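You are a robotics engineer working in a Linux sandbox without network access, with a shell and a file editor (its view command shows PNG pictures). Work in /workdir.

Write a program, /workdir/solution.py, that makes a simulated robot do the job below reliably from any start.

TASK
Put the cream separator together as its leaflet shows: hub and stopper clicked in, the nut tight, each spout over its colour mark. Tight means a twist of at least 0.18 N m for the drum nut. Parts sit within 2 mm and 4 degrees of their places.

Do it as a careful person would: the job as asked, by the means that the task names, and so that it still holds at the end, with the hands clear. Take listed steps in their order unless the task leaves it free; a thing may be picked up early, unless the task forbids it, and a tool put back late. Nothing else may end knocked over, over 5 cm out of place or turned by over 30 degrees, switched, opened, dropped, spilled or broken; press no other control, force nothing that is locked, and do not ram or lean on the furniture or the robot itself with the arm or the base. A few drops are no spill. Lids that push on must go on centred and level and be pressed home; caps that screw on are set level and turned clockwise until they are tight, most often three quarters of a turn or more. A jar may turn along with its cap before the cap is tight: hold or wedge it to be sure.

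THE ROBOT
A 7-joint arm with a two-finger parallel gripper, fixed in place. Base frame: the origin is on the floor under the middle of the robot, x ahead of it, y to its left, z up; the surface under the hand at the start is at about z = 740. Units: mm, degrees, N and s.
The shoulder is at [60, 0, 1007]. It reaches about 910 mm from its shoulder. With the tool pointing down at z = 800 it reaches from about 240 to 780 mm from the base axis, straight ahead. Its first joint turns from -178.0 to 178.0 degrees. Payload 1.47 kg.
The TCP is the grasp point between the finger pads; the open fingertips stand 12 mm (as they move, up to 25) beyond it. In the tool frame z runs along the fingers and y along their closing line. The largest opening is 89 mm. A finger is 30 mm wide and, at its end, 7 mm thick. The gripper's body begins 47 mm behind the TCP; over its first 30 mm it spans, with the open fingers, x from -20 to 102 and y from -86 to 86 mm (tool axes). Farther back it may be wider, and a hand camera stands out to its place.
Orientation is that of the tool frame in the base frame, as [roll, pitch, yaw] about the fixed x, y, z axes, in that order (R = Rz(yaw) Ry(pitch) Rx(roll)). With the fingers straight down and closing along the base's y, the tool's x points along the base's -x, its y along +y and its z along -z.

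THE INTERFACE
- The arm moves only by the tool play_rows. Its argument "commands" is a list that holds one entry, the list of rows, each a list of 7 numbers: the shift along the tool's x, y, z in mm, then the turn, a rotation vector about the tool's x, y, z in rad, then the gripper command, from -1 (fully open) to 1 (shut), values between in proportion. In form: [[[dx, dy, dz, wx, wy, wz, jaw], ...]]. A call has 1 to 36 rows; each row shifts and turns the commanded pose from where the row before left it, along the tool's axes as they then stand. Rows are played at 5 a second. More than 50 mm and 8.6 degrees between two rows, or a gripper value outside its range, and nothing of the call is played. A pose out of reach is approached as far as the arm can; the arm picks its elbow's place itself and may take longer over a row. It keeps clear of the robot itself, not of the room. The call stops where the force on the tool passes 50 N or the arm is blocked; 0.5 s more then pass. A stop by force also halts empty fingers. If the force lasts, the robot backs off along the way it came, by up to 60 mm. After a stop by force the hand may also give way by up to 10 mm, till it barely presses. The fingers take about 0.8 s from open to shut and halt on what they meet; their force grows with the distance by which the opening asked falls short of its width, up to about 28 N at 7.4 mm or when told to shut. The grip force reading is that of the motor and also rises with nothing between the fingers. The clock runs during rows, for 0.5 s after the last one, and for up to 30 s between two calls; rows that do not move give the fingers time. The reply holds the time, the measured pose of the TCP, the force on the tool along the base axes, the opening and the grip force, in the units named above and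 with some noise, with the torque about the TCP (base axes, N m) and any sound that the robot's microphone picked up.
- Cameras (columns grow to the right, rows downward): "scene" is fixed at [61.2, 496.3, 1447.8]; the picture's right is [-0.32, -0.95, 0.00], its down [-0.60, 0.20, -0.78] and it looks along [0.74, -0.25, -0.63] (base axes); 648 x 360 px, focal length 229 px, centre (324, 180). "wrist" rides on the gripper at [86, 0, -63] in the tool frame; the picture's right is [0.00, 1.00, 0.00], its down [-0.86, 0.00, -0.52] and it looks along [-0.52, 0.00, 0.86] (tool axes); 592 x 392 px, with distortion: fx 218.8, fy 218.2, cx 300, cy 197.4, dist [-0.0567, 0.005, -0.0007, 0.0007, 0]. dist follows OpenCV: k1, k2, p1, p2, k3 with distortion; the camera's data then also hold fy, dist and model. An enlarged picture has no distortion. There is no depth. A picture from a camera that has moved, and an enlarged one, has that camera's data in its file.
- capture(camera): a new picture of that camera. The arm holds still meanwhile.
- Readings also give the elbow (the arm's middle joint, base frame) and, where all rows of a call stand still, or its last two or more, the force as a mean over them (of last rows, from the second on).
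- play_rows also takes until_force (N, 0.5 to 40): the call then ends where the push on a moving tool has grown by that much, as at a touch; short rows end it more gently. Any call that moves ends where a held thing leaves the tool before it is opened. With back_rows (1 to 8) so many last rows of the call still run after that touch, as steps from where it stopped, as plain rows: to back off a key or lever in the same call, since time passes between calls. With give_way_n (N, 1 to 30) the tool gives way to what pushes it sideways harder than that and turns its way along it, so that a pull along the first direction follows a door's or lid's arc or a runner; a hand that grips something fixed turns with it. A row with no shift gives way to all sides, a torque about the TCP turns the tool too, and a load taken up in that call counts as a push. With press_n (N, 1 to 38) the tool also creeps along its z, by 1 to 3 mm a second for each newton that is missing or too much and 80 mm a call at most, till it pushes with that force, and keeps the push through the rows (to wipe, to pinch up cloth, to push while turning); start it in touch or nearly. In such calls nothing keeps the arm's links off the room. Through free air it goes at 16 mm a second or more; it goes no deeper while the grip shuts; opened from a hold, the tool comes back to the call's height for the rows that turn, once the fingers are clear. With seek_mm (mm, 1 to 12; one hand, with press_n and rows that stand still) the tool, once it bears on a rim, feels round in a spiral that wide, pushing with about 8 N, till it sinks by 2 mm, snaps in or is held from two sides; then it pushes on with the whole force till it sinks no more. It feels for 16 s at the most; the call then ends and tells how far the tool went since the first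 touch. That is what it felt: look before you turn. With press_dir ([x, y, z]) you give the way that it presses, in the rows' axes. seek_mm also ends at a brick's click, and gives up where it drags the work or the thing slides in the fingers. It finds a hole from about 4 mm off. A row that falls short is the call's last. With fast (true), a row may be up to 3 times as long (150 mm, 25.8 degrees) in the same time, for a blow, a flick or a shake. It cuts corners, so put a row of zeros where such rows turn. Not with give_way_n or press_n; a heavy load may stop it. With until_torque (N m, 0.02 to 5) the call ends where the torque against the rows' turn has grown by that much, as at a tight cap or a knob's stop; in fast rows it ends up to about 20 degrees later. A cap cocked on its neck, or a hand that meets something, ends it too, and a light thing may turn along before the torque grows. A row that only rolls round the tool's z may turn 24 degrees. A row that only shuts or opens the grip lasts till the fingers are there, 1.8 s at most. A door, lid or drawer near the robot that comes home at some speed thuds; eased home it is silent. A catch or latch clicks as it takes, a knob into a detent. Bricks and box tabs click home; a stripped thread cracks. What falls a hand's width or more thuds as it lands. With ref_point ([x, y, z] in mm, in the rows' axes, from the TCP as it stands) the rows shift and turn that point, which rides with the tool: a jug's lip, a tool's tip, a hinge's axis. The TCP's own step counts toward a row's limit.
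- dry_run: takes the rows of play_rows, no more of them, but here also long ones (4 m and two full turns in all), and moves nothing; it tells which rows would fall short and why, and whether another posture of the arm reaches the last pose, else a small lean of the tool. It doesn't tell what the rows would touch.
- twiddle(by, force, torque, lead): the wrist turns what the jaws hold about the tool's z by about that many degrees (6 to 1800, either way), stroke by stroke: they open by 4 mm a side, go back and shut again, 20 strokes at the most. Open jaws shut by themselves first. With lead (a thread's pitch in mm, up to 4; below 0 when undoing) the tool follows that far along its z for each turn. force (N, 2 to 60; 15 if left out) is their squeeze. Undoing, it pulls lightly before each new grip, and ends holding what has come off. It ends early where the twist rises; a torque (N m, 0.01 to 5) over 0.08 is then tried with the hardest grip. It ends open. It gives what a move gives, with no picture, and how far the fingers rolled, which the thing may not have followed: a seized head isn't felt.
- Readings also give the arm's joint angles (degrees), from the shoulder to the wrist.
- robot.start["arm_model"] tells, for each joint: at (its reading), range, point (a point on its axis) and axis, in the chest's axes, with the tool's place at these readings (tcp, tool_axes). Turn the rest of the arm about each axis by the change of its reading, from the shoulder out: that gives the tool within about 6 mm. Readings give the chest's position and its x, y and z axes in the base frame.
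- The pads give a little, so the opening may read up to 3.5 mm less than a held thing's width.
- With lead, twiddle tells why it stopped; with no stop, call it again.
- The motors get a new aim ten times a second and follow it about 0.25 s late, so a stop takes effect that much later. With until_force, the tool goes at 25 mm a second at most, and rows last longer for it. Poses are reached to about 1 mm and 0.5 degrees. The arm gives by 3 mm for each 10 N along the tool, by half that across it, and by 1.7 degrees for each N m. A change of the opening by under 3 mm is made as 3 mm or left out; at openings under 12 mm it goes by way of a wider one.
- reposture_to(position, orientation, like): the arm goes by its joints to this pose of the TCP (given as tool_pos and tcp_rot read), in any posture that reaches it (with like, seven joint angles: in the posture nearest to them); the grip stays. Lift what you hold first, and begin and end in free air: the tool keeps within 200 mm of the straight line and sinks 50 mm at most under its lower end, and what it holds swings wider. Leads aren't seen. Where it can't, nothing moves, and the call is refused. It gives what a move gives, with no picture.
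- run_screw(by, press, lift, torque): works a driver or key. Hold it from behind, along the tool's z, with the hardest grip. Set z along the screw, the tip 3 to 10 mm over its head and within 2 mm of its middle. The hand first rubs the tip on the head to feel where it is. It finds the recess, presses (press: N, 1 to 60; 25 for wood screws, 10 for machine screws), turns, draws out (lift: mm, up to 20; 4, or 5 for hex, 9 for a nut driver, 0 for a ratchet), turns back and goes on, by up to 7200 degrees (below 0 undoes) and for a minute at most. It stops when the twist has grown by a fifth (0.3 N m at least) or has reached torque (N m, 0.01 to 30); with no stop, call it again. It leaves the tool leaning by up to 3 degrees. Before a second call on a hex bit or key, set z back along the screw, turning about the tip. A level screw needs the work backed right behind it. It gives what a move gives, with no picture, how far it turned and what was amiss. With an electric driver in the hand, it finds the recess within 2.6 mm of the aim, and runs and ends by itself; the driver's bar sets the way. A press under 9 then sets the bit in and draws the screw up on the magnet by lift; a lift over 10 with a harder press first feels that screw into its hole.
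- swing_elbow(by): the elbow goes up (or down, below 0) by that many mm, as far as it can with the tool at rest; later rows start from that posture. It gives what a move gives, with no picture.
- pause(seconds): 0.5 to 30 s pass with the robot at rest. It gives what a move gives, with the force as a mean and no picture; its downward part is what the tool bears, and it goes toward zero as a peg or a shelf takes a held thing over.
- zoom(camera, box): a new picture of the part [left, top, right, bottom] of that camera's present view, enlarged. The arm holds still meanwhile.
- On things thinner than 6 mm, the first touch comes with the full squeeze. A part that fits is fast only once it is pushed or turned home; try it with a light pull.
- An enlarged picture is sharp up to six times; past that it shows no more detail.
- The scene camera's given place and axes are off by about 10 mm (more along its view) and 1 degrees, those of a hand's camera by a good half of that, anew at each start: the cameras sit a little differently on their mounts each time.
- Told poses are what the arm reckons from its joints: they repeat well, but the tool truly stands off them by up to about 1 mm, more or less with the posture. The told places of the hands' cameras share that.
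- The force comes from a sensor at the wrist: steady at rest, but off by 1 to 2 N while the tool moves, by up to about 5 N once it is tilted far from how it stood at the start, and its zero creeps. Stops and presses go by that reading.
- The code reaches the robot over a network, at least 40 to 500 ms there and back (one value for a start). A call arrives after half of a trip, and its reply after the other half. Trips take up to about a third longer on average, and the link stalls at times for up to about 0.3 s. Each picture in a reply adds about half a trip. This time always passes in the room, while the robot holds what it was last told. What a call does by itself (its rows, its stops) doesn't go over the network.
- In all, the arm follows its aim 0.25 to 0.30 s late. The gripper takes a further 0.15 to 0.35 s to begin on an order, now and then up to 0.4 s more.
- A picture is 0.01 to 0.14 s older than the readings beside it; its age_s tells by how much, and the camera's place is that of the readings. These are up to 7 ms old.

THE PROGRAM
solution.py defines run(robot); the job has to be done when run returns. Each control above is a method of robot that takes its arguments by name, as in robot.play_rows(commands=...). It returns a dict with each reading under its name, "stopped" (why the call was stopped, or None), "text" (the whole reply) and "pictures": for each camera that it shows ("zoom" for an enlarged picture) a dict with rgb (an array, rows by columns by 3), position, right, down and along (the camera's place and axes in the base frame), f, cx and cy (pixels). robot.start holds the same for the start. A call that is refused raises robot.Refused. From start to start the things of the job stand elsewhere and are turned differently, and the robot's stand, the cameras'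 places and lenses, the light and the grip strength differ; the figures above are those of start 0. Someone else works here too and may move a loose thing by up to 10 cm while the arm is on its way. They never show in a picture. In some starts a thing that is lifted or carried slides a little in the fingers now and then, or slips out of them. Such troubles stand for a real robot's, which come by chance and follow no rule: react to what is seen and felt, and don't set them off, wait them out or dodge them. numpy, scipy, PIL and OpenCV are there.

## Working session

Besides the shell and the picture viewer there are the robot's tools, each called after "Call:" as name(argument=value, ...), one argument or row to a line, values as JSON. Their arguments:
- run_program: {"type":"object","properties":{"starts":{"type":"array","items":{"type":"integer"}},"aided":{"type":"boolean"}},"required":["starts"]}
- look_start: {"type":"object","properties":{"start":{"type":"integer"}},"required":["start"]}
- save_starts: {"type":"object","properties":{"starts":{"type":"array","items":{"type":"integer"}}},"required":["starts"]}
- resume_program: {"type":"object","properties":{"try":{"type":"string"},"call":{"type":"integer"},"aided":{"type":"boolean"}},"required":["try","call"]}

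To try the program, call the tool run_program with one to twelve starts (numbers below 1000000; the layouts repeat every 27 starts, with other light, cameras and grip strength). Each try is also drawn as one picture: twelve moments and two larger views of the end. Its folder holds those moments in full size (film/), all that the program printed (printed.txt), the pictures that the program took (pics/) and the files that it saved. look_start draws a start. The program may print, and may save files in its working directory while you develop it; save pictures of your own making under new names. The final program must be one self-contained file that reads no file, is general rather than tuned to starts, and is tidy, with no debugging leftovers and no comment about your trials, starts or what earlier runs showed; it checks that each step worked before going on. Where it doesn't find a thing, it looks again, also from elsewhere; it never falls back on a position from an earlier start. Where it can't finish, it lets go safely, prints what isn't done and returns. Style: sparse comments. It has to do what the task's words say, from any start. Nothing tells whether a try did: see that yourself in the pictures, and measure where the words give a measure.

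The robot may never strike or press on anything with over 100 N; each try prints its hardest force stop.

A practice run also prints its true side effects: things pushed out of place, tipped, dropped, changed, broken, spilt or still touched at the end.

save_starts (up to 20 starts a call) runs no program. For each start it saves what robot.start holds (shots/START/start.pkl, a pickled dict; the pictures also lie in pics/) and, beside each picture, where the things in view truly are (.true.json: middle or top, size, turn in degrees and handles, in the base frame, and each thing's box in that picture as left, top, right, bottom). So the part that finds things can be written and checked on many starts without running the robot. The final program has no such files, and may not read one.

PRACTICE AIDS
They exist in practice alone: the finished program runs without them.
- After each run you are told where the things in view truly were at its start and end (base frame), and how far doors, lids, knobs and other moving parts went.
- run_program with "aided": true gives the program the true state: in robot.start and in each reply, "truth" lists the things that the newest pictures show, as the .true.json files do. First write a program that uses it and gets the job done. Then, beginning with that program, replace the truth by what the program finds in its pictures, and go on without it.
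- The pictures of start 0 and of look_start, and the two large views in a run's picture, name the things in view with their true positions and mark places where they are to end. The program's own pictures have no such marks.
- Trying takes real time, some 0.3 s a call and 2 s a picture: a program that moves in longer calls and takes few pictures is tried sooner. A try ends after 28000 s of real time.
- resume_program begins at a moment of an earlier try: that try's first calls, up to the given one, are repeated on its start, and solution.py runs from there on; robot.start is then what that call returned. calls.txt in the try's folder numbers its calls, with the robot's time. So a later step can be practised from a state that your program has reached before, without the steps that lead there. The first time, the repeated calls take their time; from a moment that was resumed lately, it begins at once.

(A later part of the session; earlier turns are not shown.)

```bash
        """Looks around a spot for the shapes, and adds what it finds to the loose things."""
        spot = at_height(spot, TABLE + 6)
        found = detect(shapes, self.scan([spot], sides, 140.), level_grid(spot, 200), self.scene.others(), rests)
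        self.scene.loose += found
        return found

    def place_tower(self, views, reach=3., others=()):
        """Brings the tower's place up to date; tells whether it showed there."""
        scene = self.scene
        starts = [scene.base] + [scene.base.shifted(heading(a) * reach) for a in range(0, 360, 90) if reach > 3]
        pose, share = max((fit(scene.showing, start, views, 3., (10, 10, .02, .01, .01), others) for start in starts),
                          key=lambda result: result[1])
        if share > .25:
            scene.base = pose
        return share > .25

    def find_tower(self):
        """Looks for the housing afresh, with all that is on it."""
        scene = self.scene
        spot, top = scene.base.p, scene.top
        for side in (180, 90, -90, 0):
            view = self.look(around(spot, 170, top), slant(self.azimuth(spot) + side, 15), 330.)
            shape, place = max(scene.showing, key=lambda part: (part[0].radius > 50, part[1].p[2]))
            for guess in guesses(shape, [view], level_grid(spot + place.p + UP * 4, 150), (0,), 3):
                scene.base = Pose(at_height(guess.middle, spot[2]), scene.base.R)
                if self.place_tower([view], 8.):
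                    return
            scene.base = Pose(spot, scene.base.R)
        raise Stuck('the housing is no longer to be found')
E
cat > src/i_job.py <<'E'


# ---------------------------------------------------------------- the job

STEPS = [(HUB, 84), (GASKET, 92), *((DISC, 94 + 5 * i) for i in range(5)), (NECKED, 119), (HOOD, 96), (NUT, 150),
         (SKIM, 90), (CREAM, 126), (CHAMBER, 162), (FLOAT, 171), (BOWL, 188), (STOPPER, 201)]
# How far above its seat a part may be let go, and the push with which it is set down.
RELEASE = {HUB: (11, 7), GASKET: (2.5, 3), DISC: (None, 3), NECKED: (None, 3), HOOD: (2.5, 6), NUT: (11.5, 4),
           FLOAT: (4, 3), STOPPER: (7, 5)}
STEM_LEDGE, TWIST = 132, .27
BESIDE = [np.zeros(3), *(1.2 * heading(np.arange(0, 720, 144.))), *(2.4 * heading(np.arange(0, 1080, 135.)))]


def stance(shape, tool):
    """How a part stands to its seat when let go: the gasket tilts, to keep the fingers off the hub's stem."""
    if shape is not GASKET:
        return Pose()
    out = unit(tool.p * [1, 1, 0])
    return Pose().turned(turn(np.cross(UP, out), 28), out * shape.radius).shifted(-.5 * out)


class Job(Worker):
    def __init__(self, robot):
        super().__init__(robot)
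        self.steps, self.marks, self.shunned = list(STEPS), {}, []
        self.last_seen = {}

    # ------------------------------------------------------------ planning

    def mark(self, shape):
        """The bearing of a spout's mark on the housing."""
        scene = self.scene
        base, found = self.marks.get(shape, (None, None))
        if base is not None and norm(base.p - scene.base.p) < 4:
            return found
        toward = self.azimuth(scene.base.p) + (135 if shape is SKIM else 225)
        for side in (0, 60, -60, 120, -120, 180, 30, -30):
            for _ in range(2):
                view = self.look(around(scene.base.p, 90, 100), slant(toward + side + 180, 38), 250.)
                if not self.place_tower([view]):
                    self.find_tower()
                    continue
                found = find_mark(shape.colour, scene.base, [view], scene.others()[:len(scene.loose)] + scene.tower[1:])
                if found is None:
                    break
                self.marks[shape] = scene.base, found
                if abs(wrap(found - bearing(view.pose.p - scene.base.p))) < 35:
                    return found
                toward = found - side
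            if shape in self.marks and self.marks[shape][0] is scene.base:
                return self.marks[shape][1]
        raise Stuck(f'the mark for the {shape.name} was not found')

    def seats(self, shape, height):
        yaws = [self.mark(shape)] if len(shape.lines) else range(0, 360, 20)
        return [Pose(self.scene.base.p + UP * height, turn(UP, yaw)) for yaw in yaws]

    def best_seat(self, shape, grip, tool, seats, room, costs=0.):
        """The tool's pose for setting down a part held that way, and its cost."""
        poses = [seat * stance(shape, tool) * tool for seat in seats]
        q, effort = self.effort(poses, [pose.shifted(UP * 90) for pose in poses])
        lift = UP * (6 if shape in (DISC, NECKED) else 3 if shape is FLOAT else 0)

        def extra(i):
            gap, floor = room.gaps(poses[i].shifted(lift), grip.width + 6, links=self.kinematics.links(q[i]))
            return crowding(gap, -4, 4) + crowding(floor, -3, -2)

        best, cost = cheapest(effort + costs, extra)
        return None if best is None else poses[best], cost

    def plan(self, thing, seats=()):
        """The best way to take the thing, such that it can also be set on one of the seats."""
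        ways, room, cloud, known = grasps(thing), Room(self.scene, thing), thing.cloud, {}
        tools = [thing.pose * way.tool for way in ways]
        q, costs = self.effort(tools, [t.shifted(UP * 50) for t in tools], [t.shifted(-55 * t.axis) for t in tools])
        for pose in self.shunned:
            costs += [4 * (norm(t.p - pose.p) < 15 and abs(t.R[:, 1] @ pose.R[:, 1]) > .95) for t in tools]

        def extra(i):
            grip, tool, links = ways[i].grip, tools[i], self.kinematics.links(q[i])
            tool = tool.shifted(tool.axis * (finger_tip(grip.width) - finger_tip(grip.opening)))
            gap, floor = room.gaps(tool, grip.opening, links=links)
            cost = crowding(gap, 0, 7) + (crowding(floor, -2.5, -.5) if grip.shallow else crowding(floor, .3, 2))
            if cost < np.inf:
                cost += crowding(Room.nearest(cloud, tool, hand_boxes(grip.opening)), 1, 3)
                cost += crowding(min(min(room.gaps(tool.shifted(-d * tool.axis), grip.opening)) for d in (25, 55)), 0, 7)
            if seats and cost < np.inf:
                local = ways[i].tool
                key = i if len(thing.shape.lines) else (grip, *np.round([*local.R[2], local.p[2], norm(local.p)], 2))
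                if key not in known:
                    known[key] = self.best_seat(thing.shape, grip, local, seats, room)[1]
                cost += known[key]
            return cost

        best, cost = cheapest(costs + [way.cost for way in ways], extra)
        return (None if best is None else ways[best]), cost

    # ------------------------------------------------------------ taking

    def locate(self, shape):
        """The loose thing of that shape that is best taken next, searching for it if need be."""
        scene = self.scene
        wanted = [step[0] for step in self.steps]
        for attempt in range(5):
            missing = list(wanted)
            for thing in scene.loose:
                missing.remove(thing.shape)
            if shape not in missing or (attempt > 2 and missing.count(shape) < wanted.count(shape)):
                return max((thing for thing in scene.loose if thing.shape is shape),
                           key=lambda thing: thing.middle[2] - .02 * norm(thing.middle - scene.base.p))
            spot = self.last_seen.get(shape)
            if attempt < 2 and spot is not None:
                self.search(missing, spot, (0, 180) if attempt else (-70, 70), (0, 90, 108, 180) if attempt else None)
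            elif 2 <= attempt < 4:
                self.survey(wanted, (-70, 70) if attempt == 2 else (0, 180))
        raise Stuck(f'the {shape.name} was not found')

    def forget(self, thing):
        self.scene.loose.remove(thing)
        self.last_seen[thing.shape] = thing.middle

    def confirm(self, thing):
        """Looks at the thing from where the hand is; tells how far it was from where it was thought."""
        view, others = self.photo(around(thing.middle, thing.shape.extent + 18)), self.scene.others(thing)
        if thing.middle[2] > self.scene.base.p[2] + 80:
            now = settle(thing, [view], others, ())
        else:
            now = settle(thing, [view], others)
        moved = norm(now.middle - thing.middle)
        if now.score < .2 or moved > 12:
            self.forget(thing)
            raise Mishap(f'the {thing.shape.name} is not where it was')
        if now.pose.tilt > 1 and thing.views:
            both = settle(now, [view] + thing.views[:2], others)
            if judge(now.shape, both.pose, [view], others, 1., (.3, .3, .3, .5)).score > .85 * now.score:
                now = both
        thing.pose, thing.views = now.pose, [view] + thing.views
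        return moved

    def pick(self, thing, seats=()):
        """Takes the thing and lifts it; False if there is no way to."""
        arm = self.arm
        for attempt in range(4):
            way, _ = self.plan(thing, seats)
            if way is None:
                return False
            grip, tool = way.grip, thing.pose * way.tool
            ready = tool.shifted(-55 * tool.axis)
            there = norm(ready.p - arm.pose.p) < 20 and angle(ready.R.T, arm.pose.R.T).max() < 18
            if abs(arm.opening - grip.opening) > 3:
                arm.grip(grip.opening)
            self.travel(ready)
            if attempt and there or attempt == 3:
                break
            self.confirm(thing)
        self.close_on(thing, grip, tool)
        self.forget(thing)
        held = arm.pose.inverse() * thing.pose
        self.held, self.grip = Thing(thing.shape, held.shifted(-Y_AXIS * (held * way.tool).p[1])), grip
        for rise, step in ((14, 3.), (28, 8.)):
            arm.move(arm.pose.shifted(UP * rise), step=step)
            self.check_hold()
        return True

    def close_on(self, thing, grip, tool):
        arm, axis = self.arm, tool.axis
        growth = finger_tip(grip.width) - finger_tip(grip.opening)
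        touched = arm.feel(tool.shifted(-7 * axis), force=4., step=4.)
        if not touched:
            arm.move(tool.shifted(-7 * axis))
            touched = arm.feel(tool.shifted(axis * (growth + 1.5) * grip.shallow), step=1.2)
        short = (tool.p - arm.pose.p) @ axis + growth
        if not touched or short < 2 + .3 * grip.reaches[-1]:
            if touched:
                arm.shift(-axis * growth)
            arm.grip(0)
            if abs(arm.opening - grip.width + .5) < (3.5 if grip.width > 6 else 2.6):
                return
            arm.grip(grip.opening)
        arm.shift(-55 * axis)
        self.shunned.append(tool)
        self.forget(thing)
        raise Mishap(f'the fingers did not get round the {thing.shape.name}')

    def in_the_way(self, thing):
        """Loose things near the thing, the nearest first, each with whether it lies on it."""
        rows, own = [], thing.cloud[::2]
        for other in self.scene.loose:
            if other is not thing and norm(other.middle - thing.middle) < other.shape.extent + thing.shape.extent + 30:
                d = other.cloud[::2, None] - own
                over = (norm(d[..., :2]) < 2.5) & (d[..., 2] > 0)
                rows.append((norm(d).min(), other, over.sum() > 2 * np.sum((norm(d[..., :2]) < 2.5) & (d[..., 2] < 0)) + 1))
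        return [(other, on) for gap, other, on in sorted(rows, key=lambda row: row[0]) if gap < 30]

    def set_aside(self, thing, seats=()):
        """Lays the thing down where there is room, turned so that it can be taken to the seats."""
        scene, shape = self.scene, thing.shape
        start = thing.middle
        if not self.pick(thing):
            return False
        self.sight_held(self.photo((self.arm.pose * self.held.pose)(shape.cloud)))
        now, room = self.arm.pose * self.held.pose, Room(scene)
        rest = min(shape.rests, key=lambda tilt: abs(tilt - now.tilt))
        R = swing(now.axis, -slant(bearing(now.axis) + 180, rest)) @ now.R
        left, right = scene.boards
        places, costs = [], []
        for along, depth in product(np.linspace(-.2, 1.2, 25), range(-90, 170, 30)):
            spot = left((0, depth, 0)) * (1 - along) + right((0, depth, 0)) * along
            levels = scene.level(around(spot, shape.extent + 12))
            free = min(norm(room.points[:, :2] - spot[:2]).min() - shape.extent, 45)
            if np.ptp(levels) == 0 and free > 12 and norm((spot - left((43, -113, 0)))[:2]) > shape.extent + 50:
                for yaw in range(0, 360, 30):
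                    turned = turn(UP, yaw) @ R
                    places.append(Pose(at_height(spot - turned @ shape.middle, levels[0] - shape.lowest(turned)), turned))
                    costs.append(norm(spot - start) / 150 - free / 8 + ((norm((spot - scene.shoulder)[:2]) - 540) / 90) ** 2
                                 + (rest > 0) * (wrap(bearing(turned[:, 2]) - self.azimuth(spot) - 180) / 90) ** 2)
        tool, costs = self.held.pose.inverse(), np.array(costs)
        for _ in range(12):
            goal = self.best_seat(None, self.grip, tool, places, room, costs)[0] if places else None
            if goal is None:
                break
            laid = Thing(shape, goal * self.held.pose)
            if not seats or self.plan(laid, seats)[1] < 25:
                self.travel(goal.shifted(UP * 20))
                self.arm.feel(goal.shifted(-UP * 3), force=2.5)
                self.check_hold()
                self.let_go()
                scene.loose.append(laid)
                return True
            costs += [9 * (norm(place.p - laid.pose.p) < 70 and angle(place.axis, laid.pose.axis) < 20) for place in places]
        raise Stuck(f'there is no room to lay down the {shape.name}')

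    def let_go(self):
        arm, shape = self.arm, self.held.shape
        self.last_seen[shape], self.held = (arm.pose * self.held.pose)(shape.middle), None
        arm.grip(14 if shape is GASKET else self.grip.width + max(.7 * self.grip.slack, 8))
        back = UP if shape is GASKET else -arm.pose.axis
        arm.move(arm.pose.shifted(back * 20), step=5.)
        arm.shift(back * 35)

    # ------------------------------------------------------------ putting on

    def sight_held(self, view):
        """Brings the held part's place in the fingers up to date."""
        tool, (shape, pose) = view.tool, self.held
        pose, pads = tool * pose, tool((0, 0, finger_tip(self.grip.width) - 5))
        starts = [pose] + [pose.shifted(s * 4 * tool.R[:, k]) for k in (0, 2) for s in (-1, 1)]
        starts += [pose.turned(turn(tool.R[:, 1], a), pads) for a in (-16, -8, 8, 16)]
        slack = (6, 3 if self.grip.radius else .4, 6, 10)
        tries = [judge(shape, start, [view], self.scene.others(), 2.5, slack, tool.R) for start in starts]
        tries[0].score *= 1.05
        best = best_of(tries)
        if best.score > .15:
            self.held.pose = tool.inverse() * best.pose
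        return best.score > .15

    def goal(self, height):
        """The tool's pose that sets the held part on its seat, turning it no more than needed."""
        shape, pose = self.held
        tilt = stance(shape, pose.inverse())
        now = self.arm.pose * pose * tilt.inverse()
        R = turn(UP, self.marks[shape][1]) if len(shape.lines) else swing(now.axis, UP) @ now.R
        return Pose(self.scene.base.p + UP * height, R) * tilt * pose.inverse()

    def put_on(self, height, seats):
        arm, scene, shape = self.arm, self.scene, self.held.shape
        goal, _ = self.best_seat(shape, self.grip, self.held.pose.inverse(), seats, Room(scene))
        if goal is None:
            raise Mishap(f'the {shape.name} lies badly in the fingers')
        above = scene.top - height + 12 if shape not in (FLOAT, STOPPER) else 26
        above, views = UP * max(above, 22), []
        aside = -unit(goal.R[:, 0] * [1, 1, 0]) * (50 if shape.radius > 50 else 0)
        self.travel(goal.shifted(above + UP * 25 + aside))
        for attempt in range(6):
            part = Thing(shape, arm.pose * self.held.pose)
            views = views[-1:] + [self.photo(np.vstack([part.cloud, around(scene.base.p + UP * max(height, 96), 62)]))]
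            self.sight_held(views[-1])
            if not self.place_tower(views[-1:], others=[(shape, arm.pose * self.held.pose)]) and not attempt:
                self.find_tower()
                self.travel(self.goal(height).shifted(above + UP * 25 + aside))
                continue
            goal = self.goal(height)
            off = max(norm(goal.p + above - arm.pose.p), angle(goal.R.T, arm.pose.R.T).max())
            arm.move(goal.shifted(above), step=10.)
            self.check_hold()
            if off < 3:
                break
        self.lower(goal, height, above[2])
        self.let_go()

    def lower(self, goal, height, above):
        """Lowers the held part till it is near enough its seat; where it catches, tries beside."""
        arm, shape = self.arm, self.held.shape
        enough, push = RELEASE.get(shape, (1.8, 6))
        if enough is None:
            enough, goal = STEM_LEDGE - height - 5, goal.shifted(UP * 5)
        for beside in BESIDE:
            aim = goal.shifted(beside)
            arm.move(aim.shifted(UP * above), step=5.)
            arm.move(aim.shifted(UP * above))
            arm.feel(aim.shifted(-UP * (1 + push / 2)), force=push)
            self.check_hold()
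            left = arm.pose.p[2] - goal.p[2]
            if left < enough:
                return
            above = left + 3 + push / 2
            arm.shift(UP * (3 + push / 2))
        arm.shift(UP * 15)
        raise Mishap(f'the {shape.name} does not go on')

    # ------------------------------------------------------------ making sure

    def inspect(self, shape, height):
        """The part as it now sits on the tower."""
        scene, seat = self.scene, Pose(self.scene.base.p + UP * height, turn(UP, self.marks.get(shape, (0, 0))[1]))
        points = around(seat.p, max(shape.bounds.max(), 40), shape.height)
        views = [self.photo(points)]
        for side in (60, -120, None):
            tries = [judge(shape, seat.shifted(UP * z), views, scene.others(), 3., (5, 5, 8, 10)) for z in (0, 4, 9, 18)]
            tries[0].score *= 1.05
            thing = settle(best_of(tries), views, scene.others(), ())
            if self.sits(thing, height) or side is None:
                return thing
            views = views[-1:] + [self.look(points, slant(self.azimuth(seat.p) + side, 25), 200.)]

    def sits(self, thing, height):
        d = thing.pose.p - self.scene.base.p - UP * height
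        high = RELEASE[thing.shape][0] + 1 if thing.shape in (HUB, STOPPER, NUT) else 1.6
        fits = thing.score > .2 and norm(d[:2]) < (2.5 if high > 2 else 1.7) and -3 < d[2] < high
        if fits and len(thing.shape.lines):
            fits = abs(wrap(bearing(thing.pose.R[:, 0]) - self.mark(thing.shape))) < 2.5
        return fits and thing.pose.tilt < (9 if high > 2 else 2.5)

    def over_axis(self, level, opening, wrist=None):
        """Brings the upright hand over the tower with its finger ends at that level."""
        arm, point = self.arm, self.scene.base.p + UP * (level - finger_tip(opening))
        poses = [Pose(point, tool_down(yaw)) for yaw in range(0, 360, 15)]
        costs = 0. if wrist is None else ((np.degrees(self.kinematics.reach(poses)[0][:, 6]) - wrist) / 30) ** 2
        pose = self.choose(poses, costs, -20., 10., opening)
        arm.grip(opening)
        self.travel(pose.shifted(UP * 15))
        arm.move(pose)
        return pose

    def touch(self, pose, level):
        """Feels down from the pose for a top that should be at the level; tells how much higher it is."""
        arm = self.arm
        aim = Pose(at_height(pose.p, self.scene.base.p[2] + level - finger_tip(arm.opening)), pose.R)
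        if not arm.feel(aim.shifted(UP * 5), step=3.):
            arm.feel(aim.shifted(-UP * 4), step=1.)
        return arm.pose.p[2] - aim.p[2]

    def press_home(self, level, clicks):
        """Presses a part's top till it clicks, giving way sideways so as not to drag the tower."""
        arm = self.arm
        pose = self.over_axis(level + 20, 0.)
        arm.rest(3)
        free = arm.force
        self.touch(pose, level)
        for _ in range(24):
            arm.rest(2)
            force = arm.force - free
            if force[2] > (12 if arm.clicks > clicks else 41):
                break
            step = np.r_[np.clip(.17 * force[:2], -1, 1), -1.6] @ arm.pose.R
            arm.play([[*step, 0, 0, 0, arm.jaw]])
        arm.move(pose.shifted(UP * 10), step=4.)
        if arm.clicks > clicks:
            return True
        arm.move(pose)
        high = self.touch(pose, level)
        arm.move(pose)
        return abs(high) < 1.2

    def stacked(self, level):
        """Feels on both sides of the stem whether the discs stand as high as they should."""
        pose = self.over_axis(self.scene.top + 14, 23.)
        for _ in range(3):
            high = self.touch(pose, level)
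            if high < 2:
                break
            self.arm.feel(self.arm.pose.shifted(-UP * 6), force=7.)
            self.arm.shift(UP * 12)
            pose = Pose(pose.p, pose.R @ turn(UP, -60 * np.sign(self.arm.joints[6])))
            self.arm.move(pose)
        self.arm.move(pose)
        return high

    def tighten(self, nut, height):
        """Screws the nut down and tries its twist; tells whether it is tight on the hood."""
        arm = self.arm
        pose = self.over_axis(self.scene.top + 8, NUT.radius * 2 + 10, -70)
        arm.feel(Pose(at_height(pose.p, min(nut.pose.p[2], self.scene.base.p[2] + height + 11) + 3 - finger_tip(34)), pose.R))
        arm.grip(0)
        arm.play([[0, 0, 0, 0, 0, np.radians(10), arm.jaw]] * 12, press_n=5, until_torque=.3)
        tight = False
        for _ in range(5):
            arm.note(self.robot.twiddle(by=1800, force=15, torque=.3, lead=1.5))
            if 'torque' in (arm.stopped or ''):
                tight = self.holds_twist()
                if tight:
                    break
        arm.grip(NUT.radius * 2 + 10)
        arm.shift(UP * 30)
        pose = self.over_axis(self.scene.top + 8, 23.)
        high = self.touch(pose, height + NUT.height)
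        arm.move(pose)
        return tight and abs(high) < 2

    def holds_twist(self):
        arm = self.arm
        arm.rest(3)
        free = arm.twist
        arm.grip(0)
        for _ in range(15):
            arm.play([[0, 0, 0, 0, 0, np.radians(1), arm.jaw]])
            if arm.twist - free > TWIST:
                break
        tight = arm.twist - free > TWIST
        arm.grip(NUT.radius * 2 + 10)
        return tight

    def secure(self, shape, height, clicks):
        """Finishes the part that was put on; where it sits wrong, counts it as loose again."""
        scene = self.scene
        if shape in (DISC, NECKED):
            if abs(self.stacked(height + shape.height)) < 2:
                return True
        thing = self.inspect(shape, height)
        if shape not in (DISC, NECKED) and self.sits(thing, height):
            scene.built.append((shape, Pose(UP * height, thing.pose.R if len(shape.lines) else np.eye(3))))
            done = (self.press_home(height + shape.height, clicks) if shape in (HUB, STOPPER)
                    else self.tighten(thing, height) if shape is NUT else True)
            scene.built.pop()
            if done:
                return True
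        if thing.score > .2:
            scene.loose.append(thing)
        return False

    # ------------------------------------------------------------ the steps

    def attempt(self, shape, height):
        scene, clicks = self.scene, self.arm.clicks
        seats = self.seats(shape, height)
        if not self.held:
            thing = self.locate(shape)
            near = self.in_the_way(thing)
            for other, on in near:
                if on and self.set_aside(other):
                    return False
            if not self.pick(thing, seats):
                if not (self.set_aside(thing, seats) or any(self.set_aside(other) for other, _ in near)):
                    self.forget(thing)
                    raise Mishap(f'there is no way to take the {shape.name}')
                return False
        self.put_on(height, seats)
        if not self.secure(shape, height, clicks):
            raise Mishap(f'the {shape.name} does not sit right')
        scene.built.append((shape, Pose(UP * height, turn(UP, self.marks.get(shape, (0, 0))[1]))))
        return True

    def mount(self, shape, height):
        for _ in range(10):
            try:
                if self.attempt(shape, height):
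                    return
            except Mishap as mishap:
                print(f'Trying again: {mishap}.')
                if not self.held:
                    self.last_seen.setdefault(shape, self.arm.pose.p)
        raise Stuck(f'the {shape.name} could not be put on')

    def assemble(self):
        self.get_bearings()
        self.survey([shape for shape, _ in self.steps])
        while self.steps:
            self.mount(*self.steps[0])
            self.steps.pop(0)

    def withdraw(self):
        self.arm.shift(UP * 60)


def run(robot):
    job = Job(robot)
    try:
        job.assemble()
        print('The cream separator is put together.')
    except (Stuck, Mishap) as trouble:
        print(f'Stopped: {trouble}. Not put on: {", ".join(shape.name for shape, _ in job.steps)}.')
    job.withdraw()
E
cat > dev/wrap.py <<'E'


# ================= development wrapper (not part of the final program)
import pickle, time, traceback
NAMES={'separator housing':HOUSING,'rubber gasket':GASKET,'cone disc':DISC,'long necked disc':NECKED,'drum hood':HOOD,'skim milk spout':SKIM,'cream spout':CREAM,'float chamber':CHAMBER,'hollow float':FLOAT,'milk bowl':BOWL,'drum nut':NUT,'drum hub':HUB,'milk stopper':STOPPER}
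class DEV: truth=[]; time=0; n=0; job=None; pics=[]; t0=time.time()
def log(*a): print('[%4.0f|%4.0f]'%(DEV.time,time.time()-DEV.t0),*a,flush=True)
def r1(x): return np.round(x,1).tolist()
class Spy:
    def __init__(s,robot): s._r=robot
    def __getattr__(s,k):
        f=getattr(s._r,k)
        if k in('start','Refused'): return f
        def g(**kw):
            d=f(**kw); DEV.n+=1
            if d.get('truth') and k=='zoom': DEV.truth=d['truth']
            DEV.time=d.get('time_s',DEV.time)
            extra=[l for l in d['text'].split('\n') if l.startswith(('heard','fingers rolled','strokes'))]
            if extra or (d.get('stopped') and not('until_force' in kw and 'push' in d['stopped'] and 0)): log('     .',k,DEV.n,(d.get('stopped') or '')[:70],extra,d.get('tool_pos'),'F',d.get('wrist_force'),'w',d.get('grip_width'))
            if k=='zoom': DEV.pics.append((DEV.n,d['pictures']['zoom'],DEV.job.arm.opening,d.get('truth')))
            return d
        return g
def terr(shape,pose):
    c=[]
    for t in DEV.truth:
        if NAMES.get(t['name']) is shape:
            m=np.array(t['centre'])-(27.5*heading(t['yaw']-90) if len(shape.lines) else 0); c.append((norm(pose(shape.middle)-m),pose(shape.middle)-m,t))
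    if not c: return 'no truth'
    _,d,t=min(c,key=lambda x:x[0])
    return 'err %s tilt %.1f/%d'%(r1(d),pose.tilt,t['tilt'])+(' yaw %.1f'%wrap(bearing(pose.R[:,0])-t['yaw']+90) if len(shape.lines) else '')
def draw(view,items,name):
    im=np.ascontiguousarray(cv2.resize(np.clip(view.rgb,0,255).astype(np.uint8)[...,::-1],None,fx=1.5,fy=1.5,interpolation=cv2.INTER_CUBIC)); items=[tuple(i) for i in items]
    for k,(sh,po) in enumerate(items):
        p,uv,n,w=view.outline(sh,po,items[:k]+items[k+1:])
        for (u,v),ww in zip(uv,w): cv2.circle(im,(int(((u+.5)*1.5-.5)*16),int(((v+.5)*1.5-.5)*16)),16,(255,0,255) if ww>.55 else (255,255,0),-1,cv2.LINE_AA,4)
    cv2.imwrite('o%03d_%s.jpg'%(DEV.n,name.replace(' ','_')),im)
def hook(name,cls=Job):
    def deco(after):
        f=getattr(cls,name)
        def g(self,*a,**k):
            r=f(self,*a,**k)
            try: after(self,r,*a,**k)
            except Exception: traceback.print_exc()
            return r
        setattr(cls,name,g)
    return deco
@hook('align_camera')
def _(j,r,*a): log('camera',r1(j.camera.fix.p),r1(np.degrees(rotvec(j.camera.fix.R))),'base',r1(j.scene.base.p),terr(HOUSING,j.scene.base))
@hook('survey')
def _(j,views,*a):
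    T={}
    for n,p,w,tr in DEV.pics[-len(views):]:
        for t in tr or []: T[t['name'],tuple(t['centre'])]=t
    DEV.truth=list(T.values())
    log('survey; boards',[(r1(b.p[:2]),r1(bearing(b.R[:,0]))) for b in j.scene.boards],'screens',[r1(b.local(s[0].p)[:2]) for b,s in zip(j.scene.boards+j.scene.boards[1:],j.scene.screens)])
    for t in j.scene.loose: log('   ',t.shape.name,r1(t.middle),'%.2f'%t.score,terr(*t))
@hook('search')
def _(j,r,shapes,*a): log('search',[s.name for s in shapes],[(t.shape.name,r1(t.middle),'%.2f'%t.score,terr(*t)) for t in r])
@hook('plan')
def _(j,r,thing,seats=()):
    w,c=r
    if w is None: return log('  plan',thing.shape.name,None)
    T=thing.pose*w.tool; log('  plan',thing.shape.name,'cost %.1f'%c,'w',w.grip.width,'lean %.0f'%angle(w.tool.axis,-UP),'tool tilt %.0f'%angle(T.axis,-UP),r1(T.p),'q',np.degrees(j.kinematics.reach([T])[0][0]).round().astype(int).tolist())
_settle=settle
def settle(*a,**k):
    DEV.settled=_settle(*a,**k); return DEV.settled
_confirm=Job.confirm
def confirm(j,thing):
    try:
        r=_confirm(j,thing); log('  confirm',thing.shape.name,'moved %.1f'%r,'%.2f'%DEV.settled.score,terr(*thing)); draw(thing.views[0],[thing]+j.scene.others(thing)+j.scene.pegs,'see_'+thing.shape.name); return r
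    except Mishap:
        log('  confirm FAILED %.2f'%DEV.settled.score,terr(*DEV.settled)); draw(DEV.settled.views[0],[DEV.settled],'miss_'+thing.shape.name); raise
Job.confirm=confirm
@hook('close_on')
def _(j,r,thing,grip,tool): log('  gripped w',j.arm.opening,'short %.1f'%((tool.p-j.arm.pose.p)@tool.axis),'q',np.degrees(j.arm.joints).round().astype(int).tolist())
_best=best_of
def best_of(things):
    DEV.best=_best(things); return DEV.best
_sight=Job.sight_held
def sight_held(j,view):
    old=j.held.pose; r=_sight(j,view); sh,po=j.held
    log('  held %.2f'%DEV.best.score,'shift',r1(po(sh.middle)-old(sh.middle)),'turn %.1f'%angle(po.axis,old.axis),terr(sh,view.tool*po)); DEV.hv=view; return r
Job.sight_held=sight_held
_fit=fit
def fit(*a,**k):
    DEV.fitted=_fit(*a,**k); return DEV.fitted
@hook('place_tower')
def _(j,r,views,*a,**k):
    log('  tower',r,'%.2f'%DEV.fitted[1],r1(j.scene.base.p),terr(HOUSING,j.scene.base))
    if views: draw(views[-1],j.scene.others()+list(k.get('others',())),'tower')
@hook('lower')
def _(j,r,goal,*a): log('  lowered',r1(j.arm.pose.p-goal.p),'F',r1(j.arm.force),'q',np.degrees(j.arm.joints).round().astype(int).tolist())
@hook('inspect')
def _(j,t,shape,h):
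    log('  inspect %.2f'%t.score,r1(t.pose.p-j.scene.base.p-UP*h),terr(*t),'views',len(t.views)); draw(t.views[-1],[t],'inspect_'+shape.name)
@hook('touch')
def _(j,r,pose,level): log('  touch',level,'%+.1f'%r)
@hook('mark')
def _(j,r,shape):
    h=[t for t in DEV.truth if t['name']=='separator housing']; log('  mark %.1f'%r,'rel %.1f'%wrap(r-h[0]['yaw']+90) if h else '')
@hook('holds_twist')
def _(j,r): log('  twist',r)
@hook('mount')
def _(j,r,shape,h): log('== MOUNTED',shape.name,h)
_run=run
def run(robot):
    init=Job.__init__
    def init2(j,r):
        init(j,r); DEV.job=j
        if 'tweak' in globals(): tweak(j)
    Job.__init__=init2
    try: _run(Spy(robot))
    except Exception: traceback.print_exc(file=__import__('sys').stdout)
    finally:
        Job.__init__=init
        j=DEV.job; pickle.dump(dict(pics=DEV.pics,start=robot.start,fix=(j.camera.fix.p,j.camera.fix.R)),open('pics.pkl','wb')); log('end, calls',DEV.n)
E
cat > mkdev.sh <<'E'
#!/bin/bash
cd /workdir; cat src/*.py dev/wrap.py $1 > solution.py; python3 -c "import ast;ast.parse(open('solution.py').read())"
E
chmod +x mkdev.sh; cat > /tmp/tw.py <<'E'
def tweak(j):
    j.mount=lambda *a: None
E
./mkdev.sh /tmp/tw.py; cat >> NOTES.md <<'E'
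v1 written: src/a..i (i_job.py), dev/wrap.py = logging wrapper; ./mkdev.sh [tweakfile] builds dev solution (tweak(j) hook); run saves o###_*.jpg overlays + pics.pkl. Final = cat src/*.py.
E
```

```text
(no output)
```

Call:
run_program(
  starts=[20],
  aided=true,
)

```text
start 20: the program crashed; ended at 0 s after 0 calls; force stops 0; side effects: none; picture: runs/027_start20/film.png
truly, at the start (base frame, mm): separator housing middle [435.0, -27.0, 790.0], turned -88.0 degrees; rubber gasket middle [330.0, 200.0, 760.0], turned -91.0 degrees; cone disc middle [432.0, 370.0, 767.0], turned -90.0 degrees; cone disc middle [370.0, 290.0, 759.0], turned 76.0 degrees; cone disc middle [431.0, 198.0, 767.0], turned -90.0 degrees; cone disc middle [430.0, 112.0, 767.0], turned -90.0 degrees; cone disc middle [357.0, 150.0, 759.0], turned 134.0 degrees; long necked disc middle [264.0, 266.0, 758.0], turned -140.0 degrees; drum hood middle [541.0, 211.0, 777.0], turned -90.0 degrees; skim milk spout middle [351.0, -225.0, 771.0], turned 48.0 degrees; cream spout middle [324.0, -386.0, 771.0], turned -10.0 degrees; float chamber middle [601.0, 356.0, 765.0], turned 69.0 degrees; hollow float middle [473.0, -483.0, 754.0], turned 1.0 degrees; milk bowl middle [601.0, -207.0, 781.0], turned -90.0 degrees; drum hub middle [540.0, 116.0, 790.0], turned -90.0 degrees; drum nut middle [280.0, 64.0, 751.0], turned -168.0 degrees
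truly, at the end (base frame, mm): separator housing middle [435.0, -27.0, 790.0], turned -88.0 degrees; rubber gasket middle [330.0, 200.0, 760.0], turned -91.0 degrees; cone disc middle [432.0, 370.0, 767.0], turned -90.0 degrees; cone disc middle [370.0, 290.0, 759.0], turned 76.0 degrees; cone disc middle [431.0, 198.0, 767.0], turned -90.0 degrees; cone disc middle [430.0, 112.0, 767.0], turned -90.0 degrees; cone disc middle [357.0, 150.0, 759.0], turned 134.0 degrees; long necked disc middle [264.0, 266.0, 758.0], turned -140.0 degrees; drum hood middle [541.0, 211.0, 777.0], turned -90.0 degrees; skim milk spout middle [351.0, -225.0, 771.0], turned 48.0 degrees; cream spout middle [324.0, -386.0, 771.0], turned -10.0 degrees; float chamber middle [601.0, 356.0, 765.0], turned 69.0 degrees; hollow float middle [473.0, -483.0, 754.0], turned 1.0 degrees; milk bowl middle [601.0, -207.0, 781.0], turned -90.0 degrees; drum hub middle [540.0, 116.0, 790.0], turned -90.0 degrees; drum nut middle [280.0, 64.0, 751.0], turned -168.0 degrees
Traceback (most recent call last):
  File "solution.py", line 1736, in <module>
    class DEV: truth=[]; time=0; n=0; job=None; pics=[]; t0=time.time()
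  File "solution.py", line 1736, in DEV
    class DEV: truth=[]; time=0; n=0; job=None; pics=[]; t0=time.time()
                                                            ^^^^^^^^^
AttributeError: 'int' object has no attribute 'time'
```

```bash
cd /workdir && wc -l src/*.py dev/wrap.py && cat mkdev.sh && cat dev/wrap.py
```

```text
  123 src/a_geom.py
  153 src/b_shapes.py
  232 src/c_vision.py
  201 src/d_detect.py
   89 src/e_scene.py
  122 src/f_arm.py
   90 src/g_grips.py
  228 src/h_worker.py
  492 src/i_job.py
  116 dev/wrap.py
 1846 total
#!/bin/bash
cd /workdir; cat src/*.py dev/wrap.py $1 > solution.py; python3 -c "import ast;ast.parse(open('solution.py').read())"


# ================= development wrapper (not part of the final program)
import pickle, time, traceback
NAMES={'separator housing':HOUSING,'rubber gasket':GASKET,'cone disc':DISC,'long necked disc':NECKED,'drum hood':HOOD,'skim milk spout':SKIM,'cream spout':CREAM,'float chamber':CHAMBER,'hollow float':FLOAT,'milk bowl':BOWL,'drum nut':NUT,'drum hub':HUB,'milk stopper':STOPPER}
class DEV: truth=[]; time=0; n=0; job=None; pics=[]; t0=time.time()
def log(*a): print('[%4.0f|%4.0f]'%(DEV.time,time.time()-DEV.t0),*a,flush=True)
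def r1(x): return np.round(x,1).tolist()
class Spy:
    def __init__(s,robot): s._r=robot
    def __getattr__(s,k):
        f=getattr(s._r,k)
        if k in('start','Refused'): return f
        def g(**kw):
            d=f(**kw); DEV.n+=1
            if d.get('truth') and k=='zoom': DEV.truth=d['truth']
            DEV.time=d.get('time_s',DEV.time)
            extra=[l for l in d['text'].split('\n') if l.startswith(('heard','fingers rolled','strokes'))]
            if extra or (d.get('stopped') and not('until_force' in kw and 'push' in d['stopped'] and 0)): log('     .',k,DEV.n,(d.get('stopped') or '')[:70],extra,d.get('tool_pos'),'F',d.get('wrist_force'),'w',d.get('grip_width'))
            if k=='zoom': DEV.pics.append((DEV.n,d['pictures']['zoom'],DEV.job.arm.opening,d.get('truth')))
            return d
        return g
def terr(shape,pose):
    c=[]
    for t in DEV.truth:
        if NAMES.get(t['name']) is shape:
            m=np.array(t['centre'])-(27.5*heading(t['yaw']-90) if len(shape.lines) else 0); c.append((norm(pose(shape.middle)-m),pose(shape.middle)-m,t))
    if not c: return 'no truth'
    _,d,t=min(c,key=lambda x:x[0])
    return 'err %s tilt %.1f/%d'%(r1(d),pose.tilt,t['tilt'])+(' yaw %.1f'%wrap(bearing(pose.R[:,0])-t['yaw']+90) if len(shape.lines) else '')
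def draw(view,items,name):
    im=np.ascontiguousarray(cv2.resize(np.clip(view.rgb,0,255).astype(np.uint8)[...,::-1],None,fx=1.5,fy=1.5,interpolation=cv2.INTER_CUBIC)); items=[tuple(i) for i in items]
    for k,(sh,po) in enumerate(items):
        p,uv,n,w=view.outline(sh,po,items[:k]+items[k+1:])
        for (u,v),ww in zip(uv,w): cv2.circle(im,(int(((u+.5)*1.5-.5)*16),int(((v+.5)*1.5-.5)*16)),16,(255,0,255) if ww>.55 else (255,255,0),-1,cv2.LINE_AA,4)
    cv2.imwrite('o%03d_%s.jpg'%(DEV.n,name.replace(' ','_')),im)
def hook(name,cls=Job):
    def deco(after):
        f=getattr(cls,name)
        def g(self,*a,**k):
            r=f(self,*a,**k)
            try: after(self,r,*a,**k)
            except Exception: traceback.print_exc()
            return r
        setattr(cls,name,g)
    return deco
@hook('align_camera')
def _(j,r,*a): log('camera',r1(j.camera.fix.p),r1(np.degrees(rotvec(j.camera.fix.R))),'base',r1(j.scene.base.p),terr(HOUSING,j.scene.base))
@hook('survey')
def _(j,views,*a):
    T={}
    for n,p,w,tr in DEV.pics[-len(views):]:
        for t in tr or []: T[t['name'],tuple(t['centre'])]=t
    DEV.truth=list(T.values())
    log('survey; boards',[(r1(b.p[:2]),r1(bearing(b.R[:,0]))) for b in j.scene.boards],'screens',[r1(b.local(s[0].p)[:2]) for b,s in zip(j.scene.boards+j.scene.boards[1:],j.scene.screens)])
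    for t in j.scene.loose: log('   ',t.shape.name,r1(t.middle),'%.2f'%t.score,terr(*t))
@hook('search')
def _(j,r,shapes,*a): log('search',[s.name for s in shapes],[(t.shape.name,r1(t.middle),'%.2f'%t.score,terr(*t)) for t in r])
@hook('plan')
def _(j,r,thing,seats=()):
    w,c=r
    if w is None: return log('  plan',thing.shape.name,None)
    T=thing.pose*w.tool; log('  plan',thing.shape.name,'cost %.1f'%c,'w',w.grip.width,'lean %.0f'%angle(w.tool.axis,-UP),'tool tilt %.0f'%angle(T.axis,-UP),r1(T.p),'q',np.degrees(j.kinematics.reach([T])[0][0]).round().astype(int).tolist())
_settle=settle
def settle(*a,**k):
    DEV.settled=_settle(*a,**k); return DEV.settled
_confirm=Job.confirm
def confirm(j,thing):
    try:
        r=_confirm(j,thing); log('  confirm',thing.shape.name,'moved %.1f'%r,'%.2f'%DEV.settled.score,terr(*thing)); draw(thing.views[0],[thing]+j.scene.others(thing)+j.scene.pegs,'see_'+thing.shape.name); return r
    except Mishap:
        log('  confirm FAILED %.2f'%DEV.settled.score,terr(*DEV.settled)); draw(DEV.settled.views[0],[DEV.settled],'miss_'+thing.shape.name); raise
Job.confirm=confirm
@hook('close_on')
def _(j,r,thing,grip,tool): log('  gripped w',j.arm.opening,'short %.1f'%((tool.p-j.arm.pose.p)@tool.axis),'q',np.degrees(j.arm.joints).round().astype(int).tolist())
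_best=best_of
def best_of(things):
    DEV.best=_best(things); return DEV.best
_sight=Job.sight_held
def sight_held(j,view):
    old=j.held.pose; r=_sight(j,view); sh,po=j.held
    log('  held %.2f'%DEV.best.score,'shift',r1(po(sh.middle)-old(sh.middle)),'turn %.1f'%angle(po.axis,old.axis),terr(sh,view.tool*po)); DEV.hv=view; return r
Job.sight_held=sight_held
_fit=fit
def fit(*a,**k):
    DEV.fitted=_fit(*a,**k); return DEV.fitted
@hook('place_tower')
def _(j,r,views,*a,**k):
    log('  tower',r,'%.2f'%DEV.fitted[1],r1(j.scene.base.p),terr(HOUSING,j.scene.base))
    if views: draw(views[-1],j.scene.others()+list(k.get('others',())),'tower')
@hook('lower')
def _(j,r,goal,*a): log('  lowered',r1(j.arm.pose.p-goal.p),'F',r1(j.arm.force),'q',np.degrees(j.arm.joints).round().astype(int).tolist())
@hook('inspect')
def _(j,t,shape,h):
    log('  inspect %.2f'%t.score,r1(t.pose.p-j.scene.base.p-UP*h),terr(*t),'views',len(t.views)); draw(t.views[-1],[t],'inspect_'+shape.name)
@hook('touch')
def _(j,r,pose,level): log('  touch',level,'%+.1f'%r)
@hook('mark')
def _(j,r,shape):
    h=[t for t in DEV.truth if t['name']=='separator housing']; log('  mark %.1f'%r,'rel %.1f'%wrap(r-h[0]['yaw']+90) if h else '')
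@hook('holds_twist')
def _(j,r): log('  twist',r)
@hook('mount')
def _(j,r,shape,h): log('== MOUNTED',shape.name,h)
_run=run
def run(robot):
    init=Job.__init__
    def init2(j,r):
        init(j,r); DEV.job=j
        if 'tweak' in globals(): tweak(j)
    Job.__init__=init2
    try: _run(Spy(robot))
    except Exception: traceback.print_exc(file=__import__('sys').stdout)
    finally:
        Job.__init__=init
        j=DEV.job; pickle.dump(dict(pics=DEV.pics,start=robot.start,fix=(j.camera.fix.p,j.camera.fix.R)),open('pics.pkl','wb')); log('end, calls',DEV.n)
```

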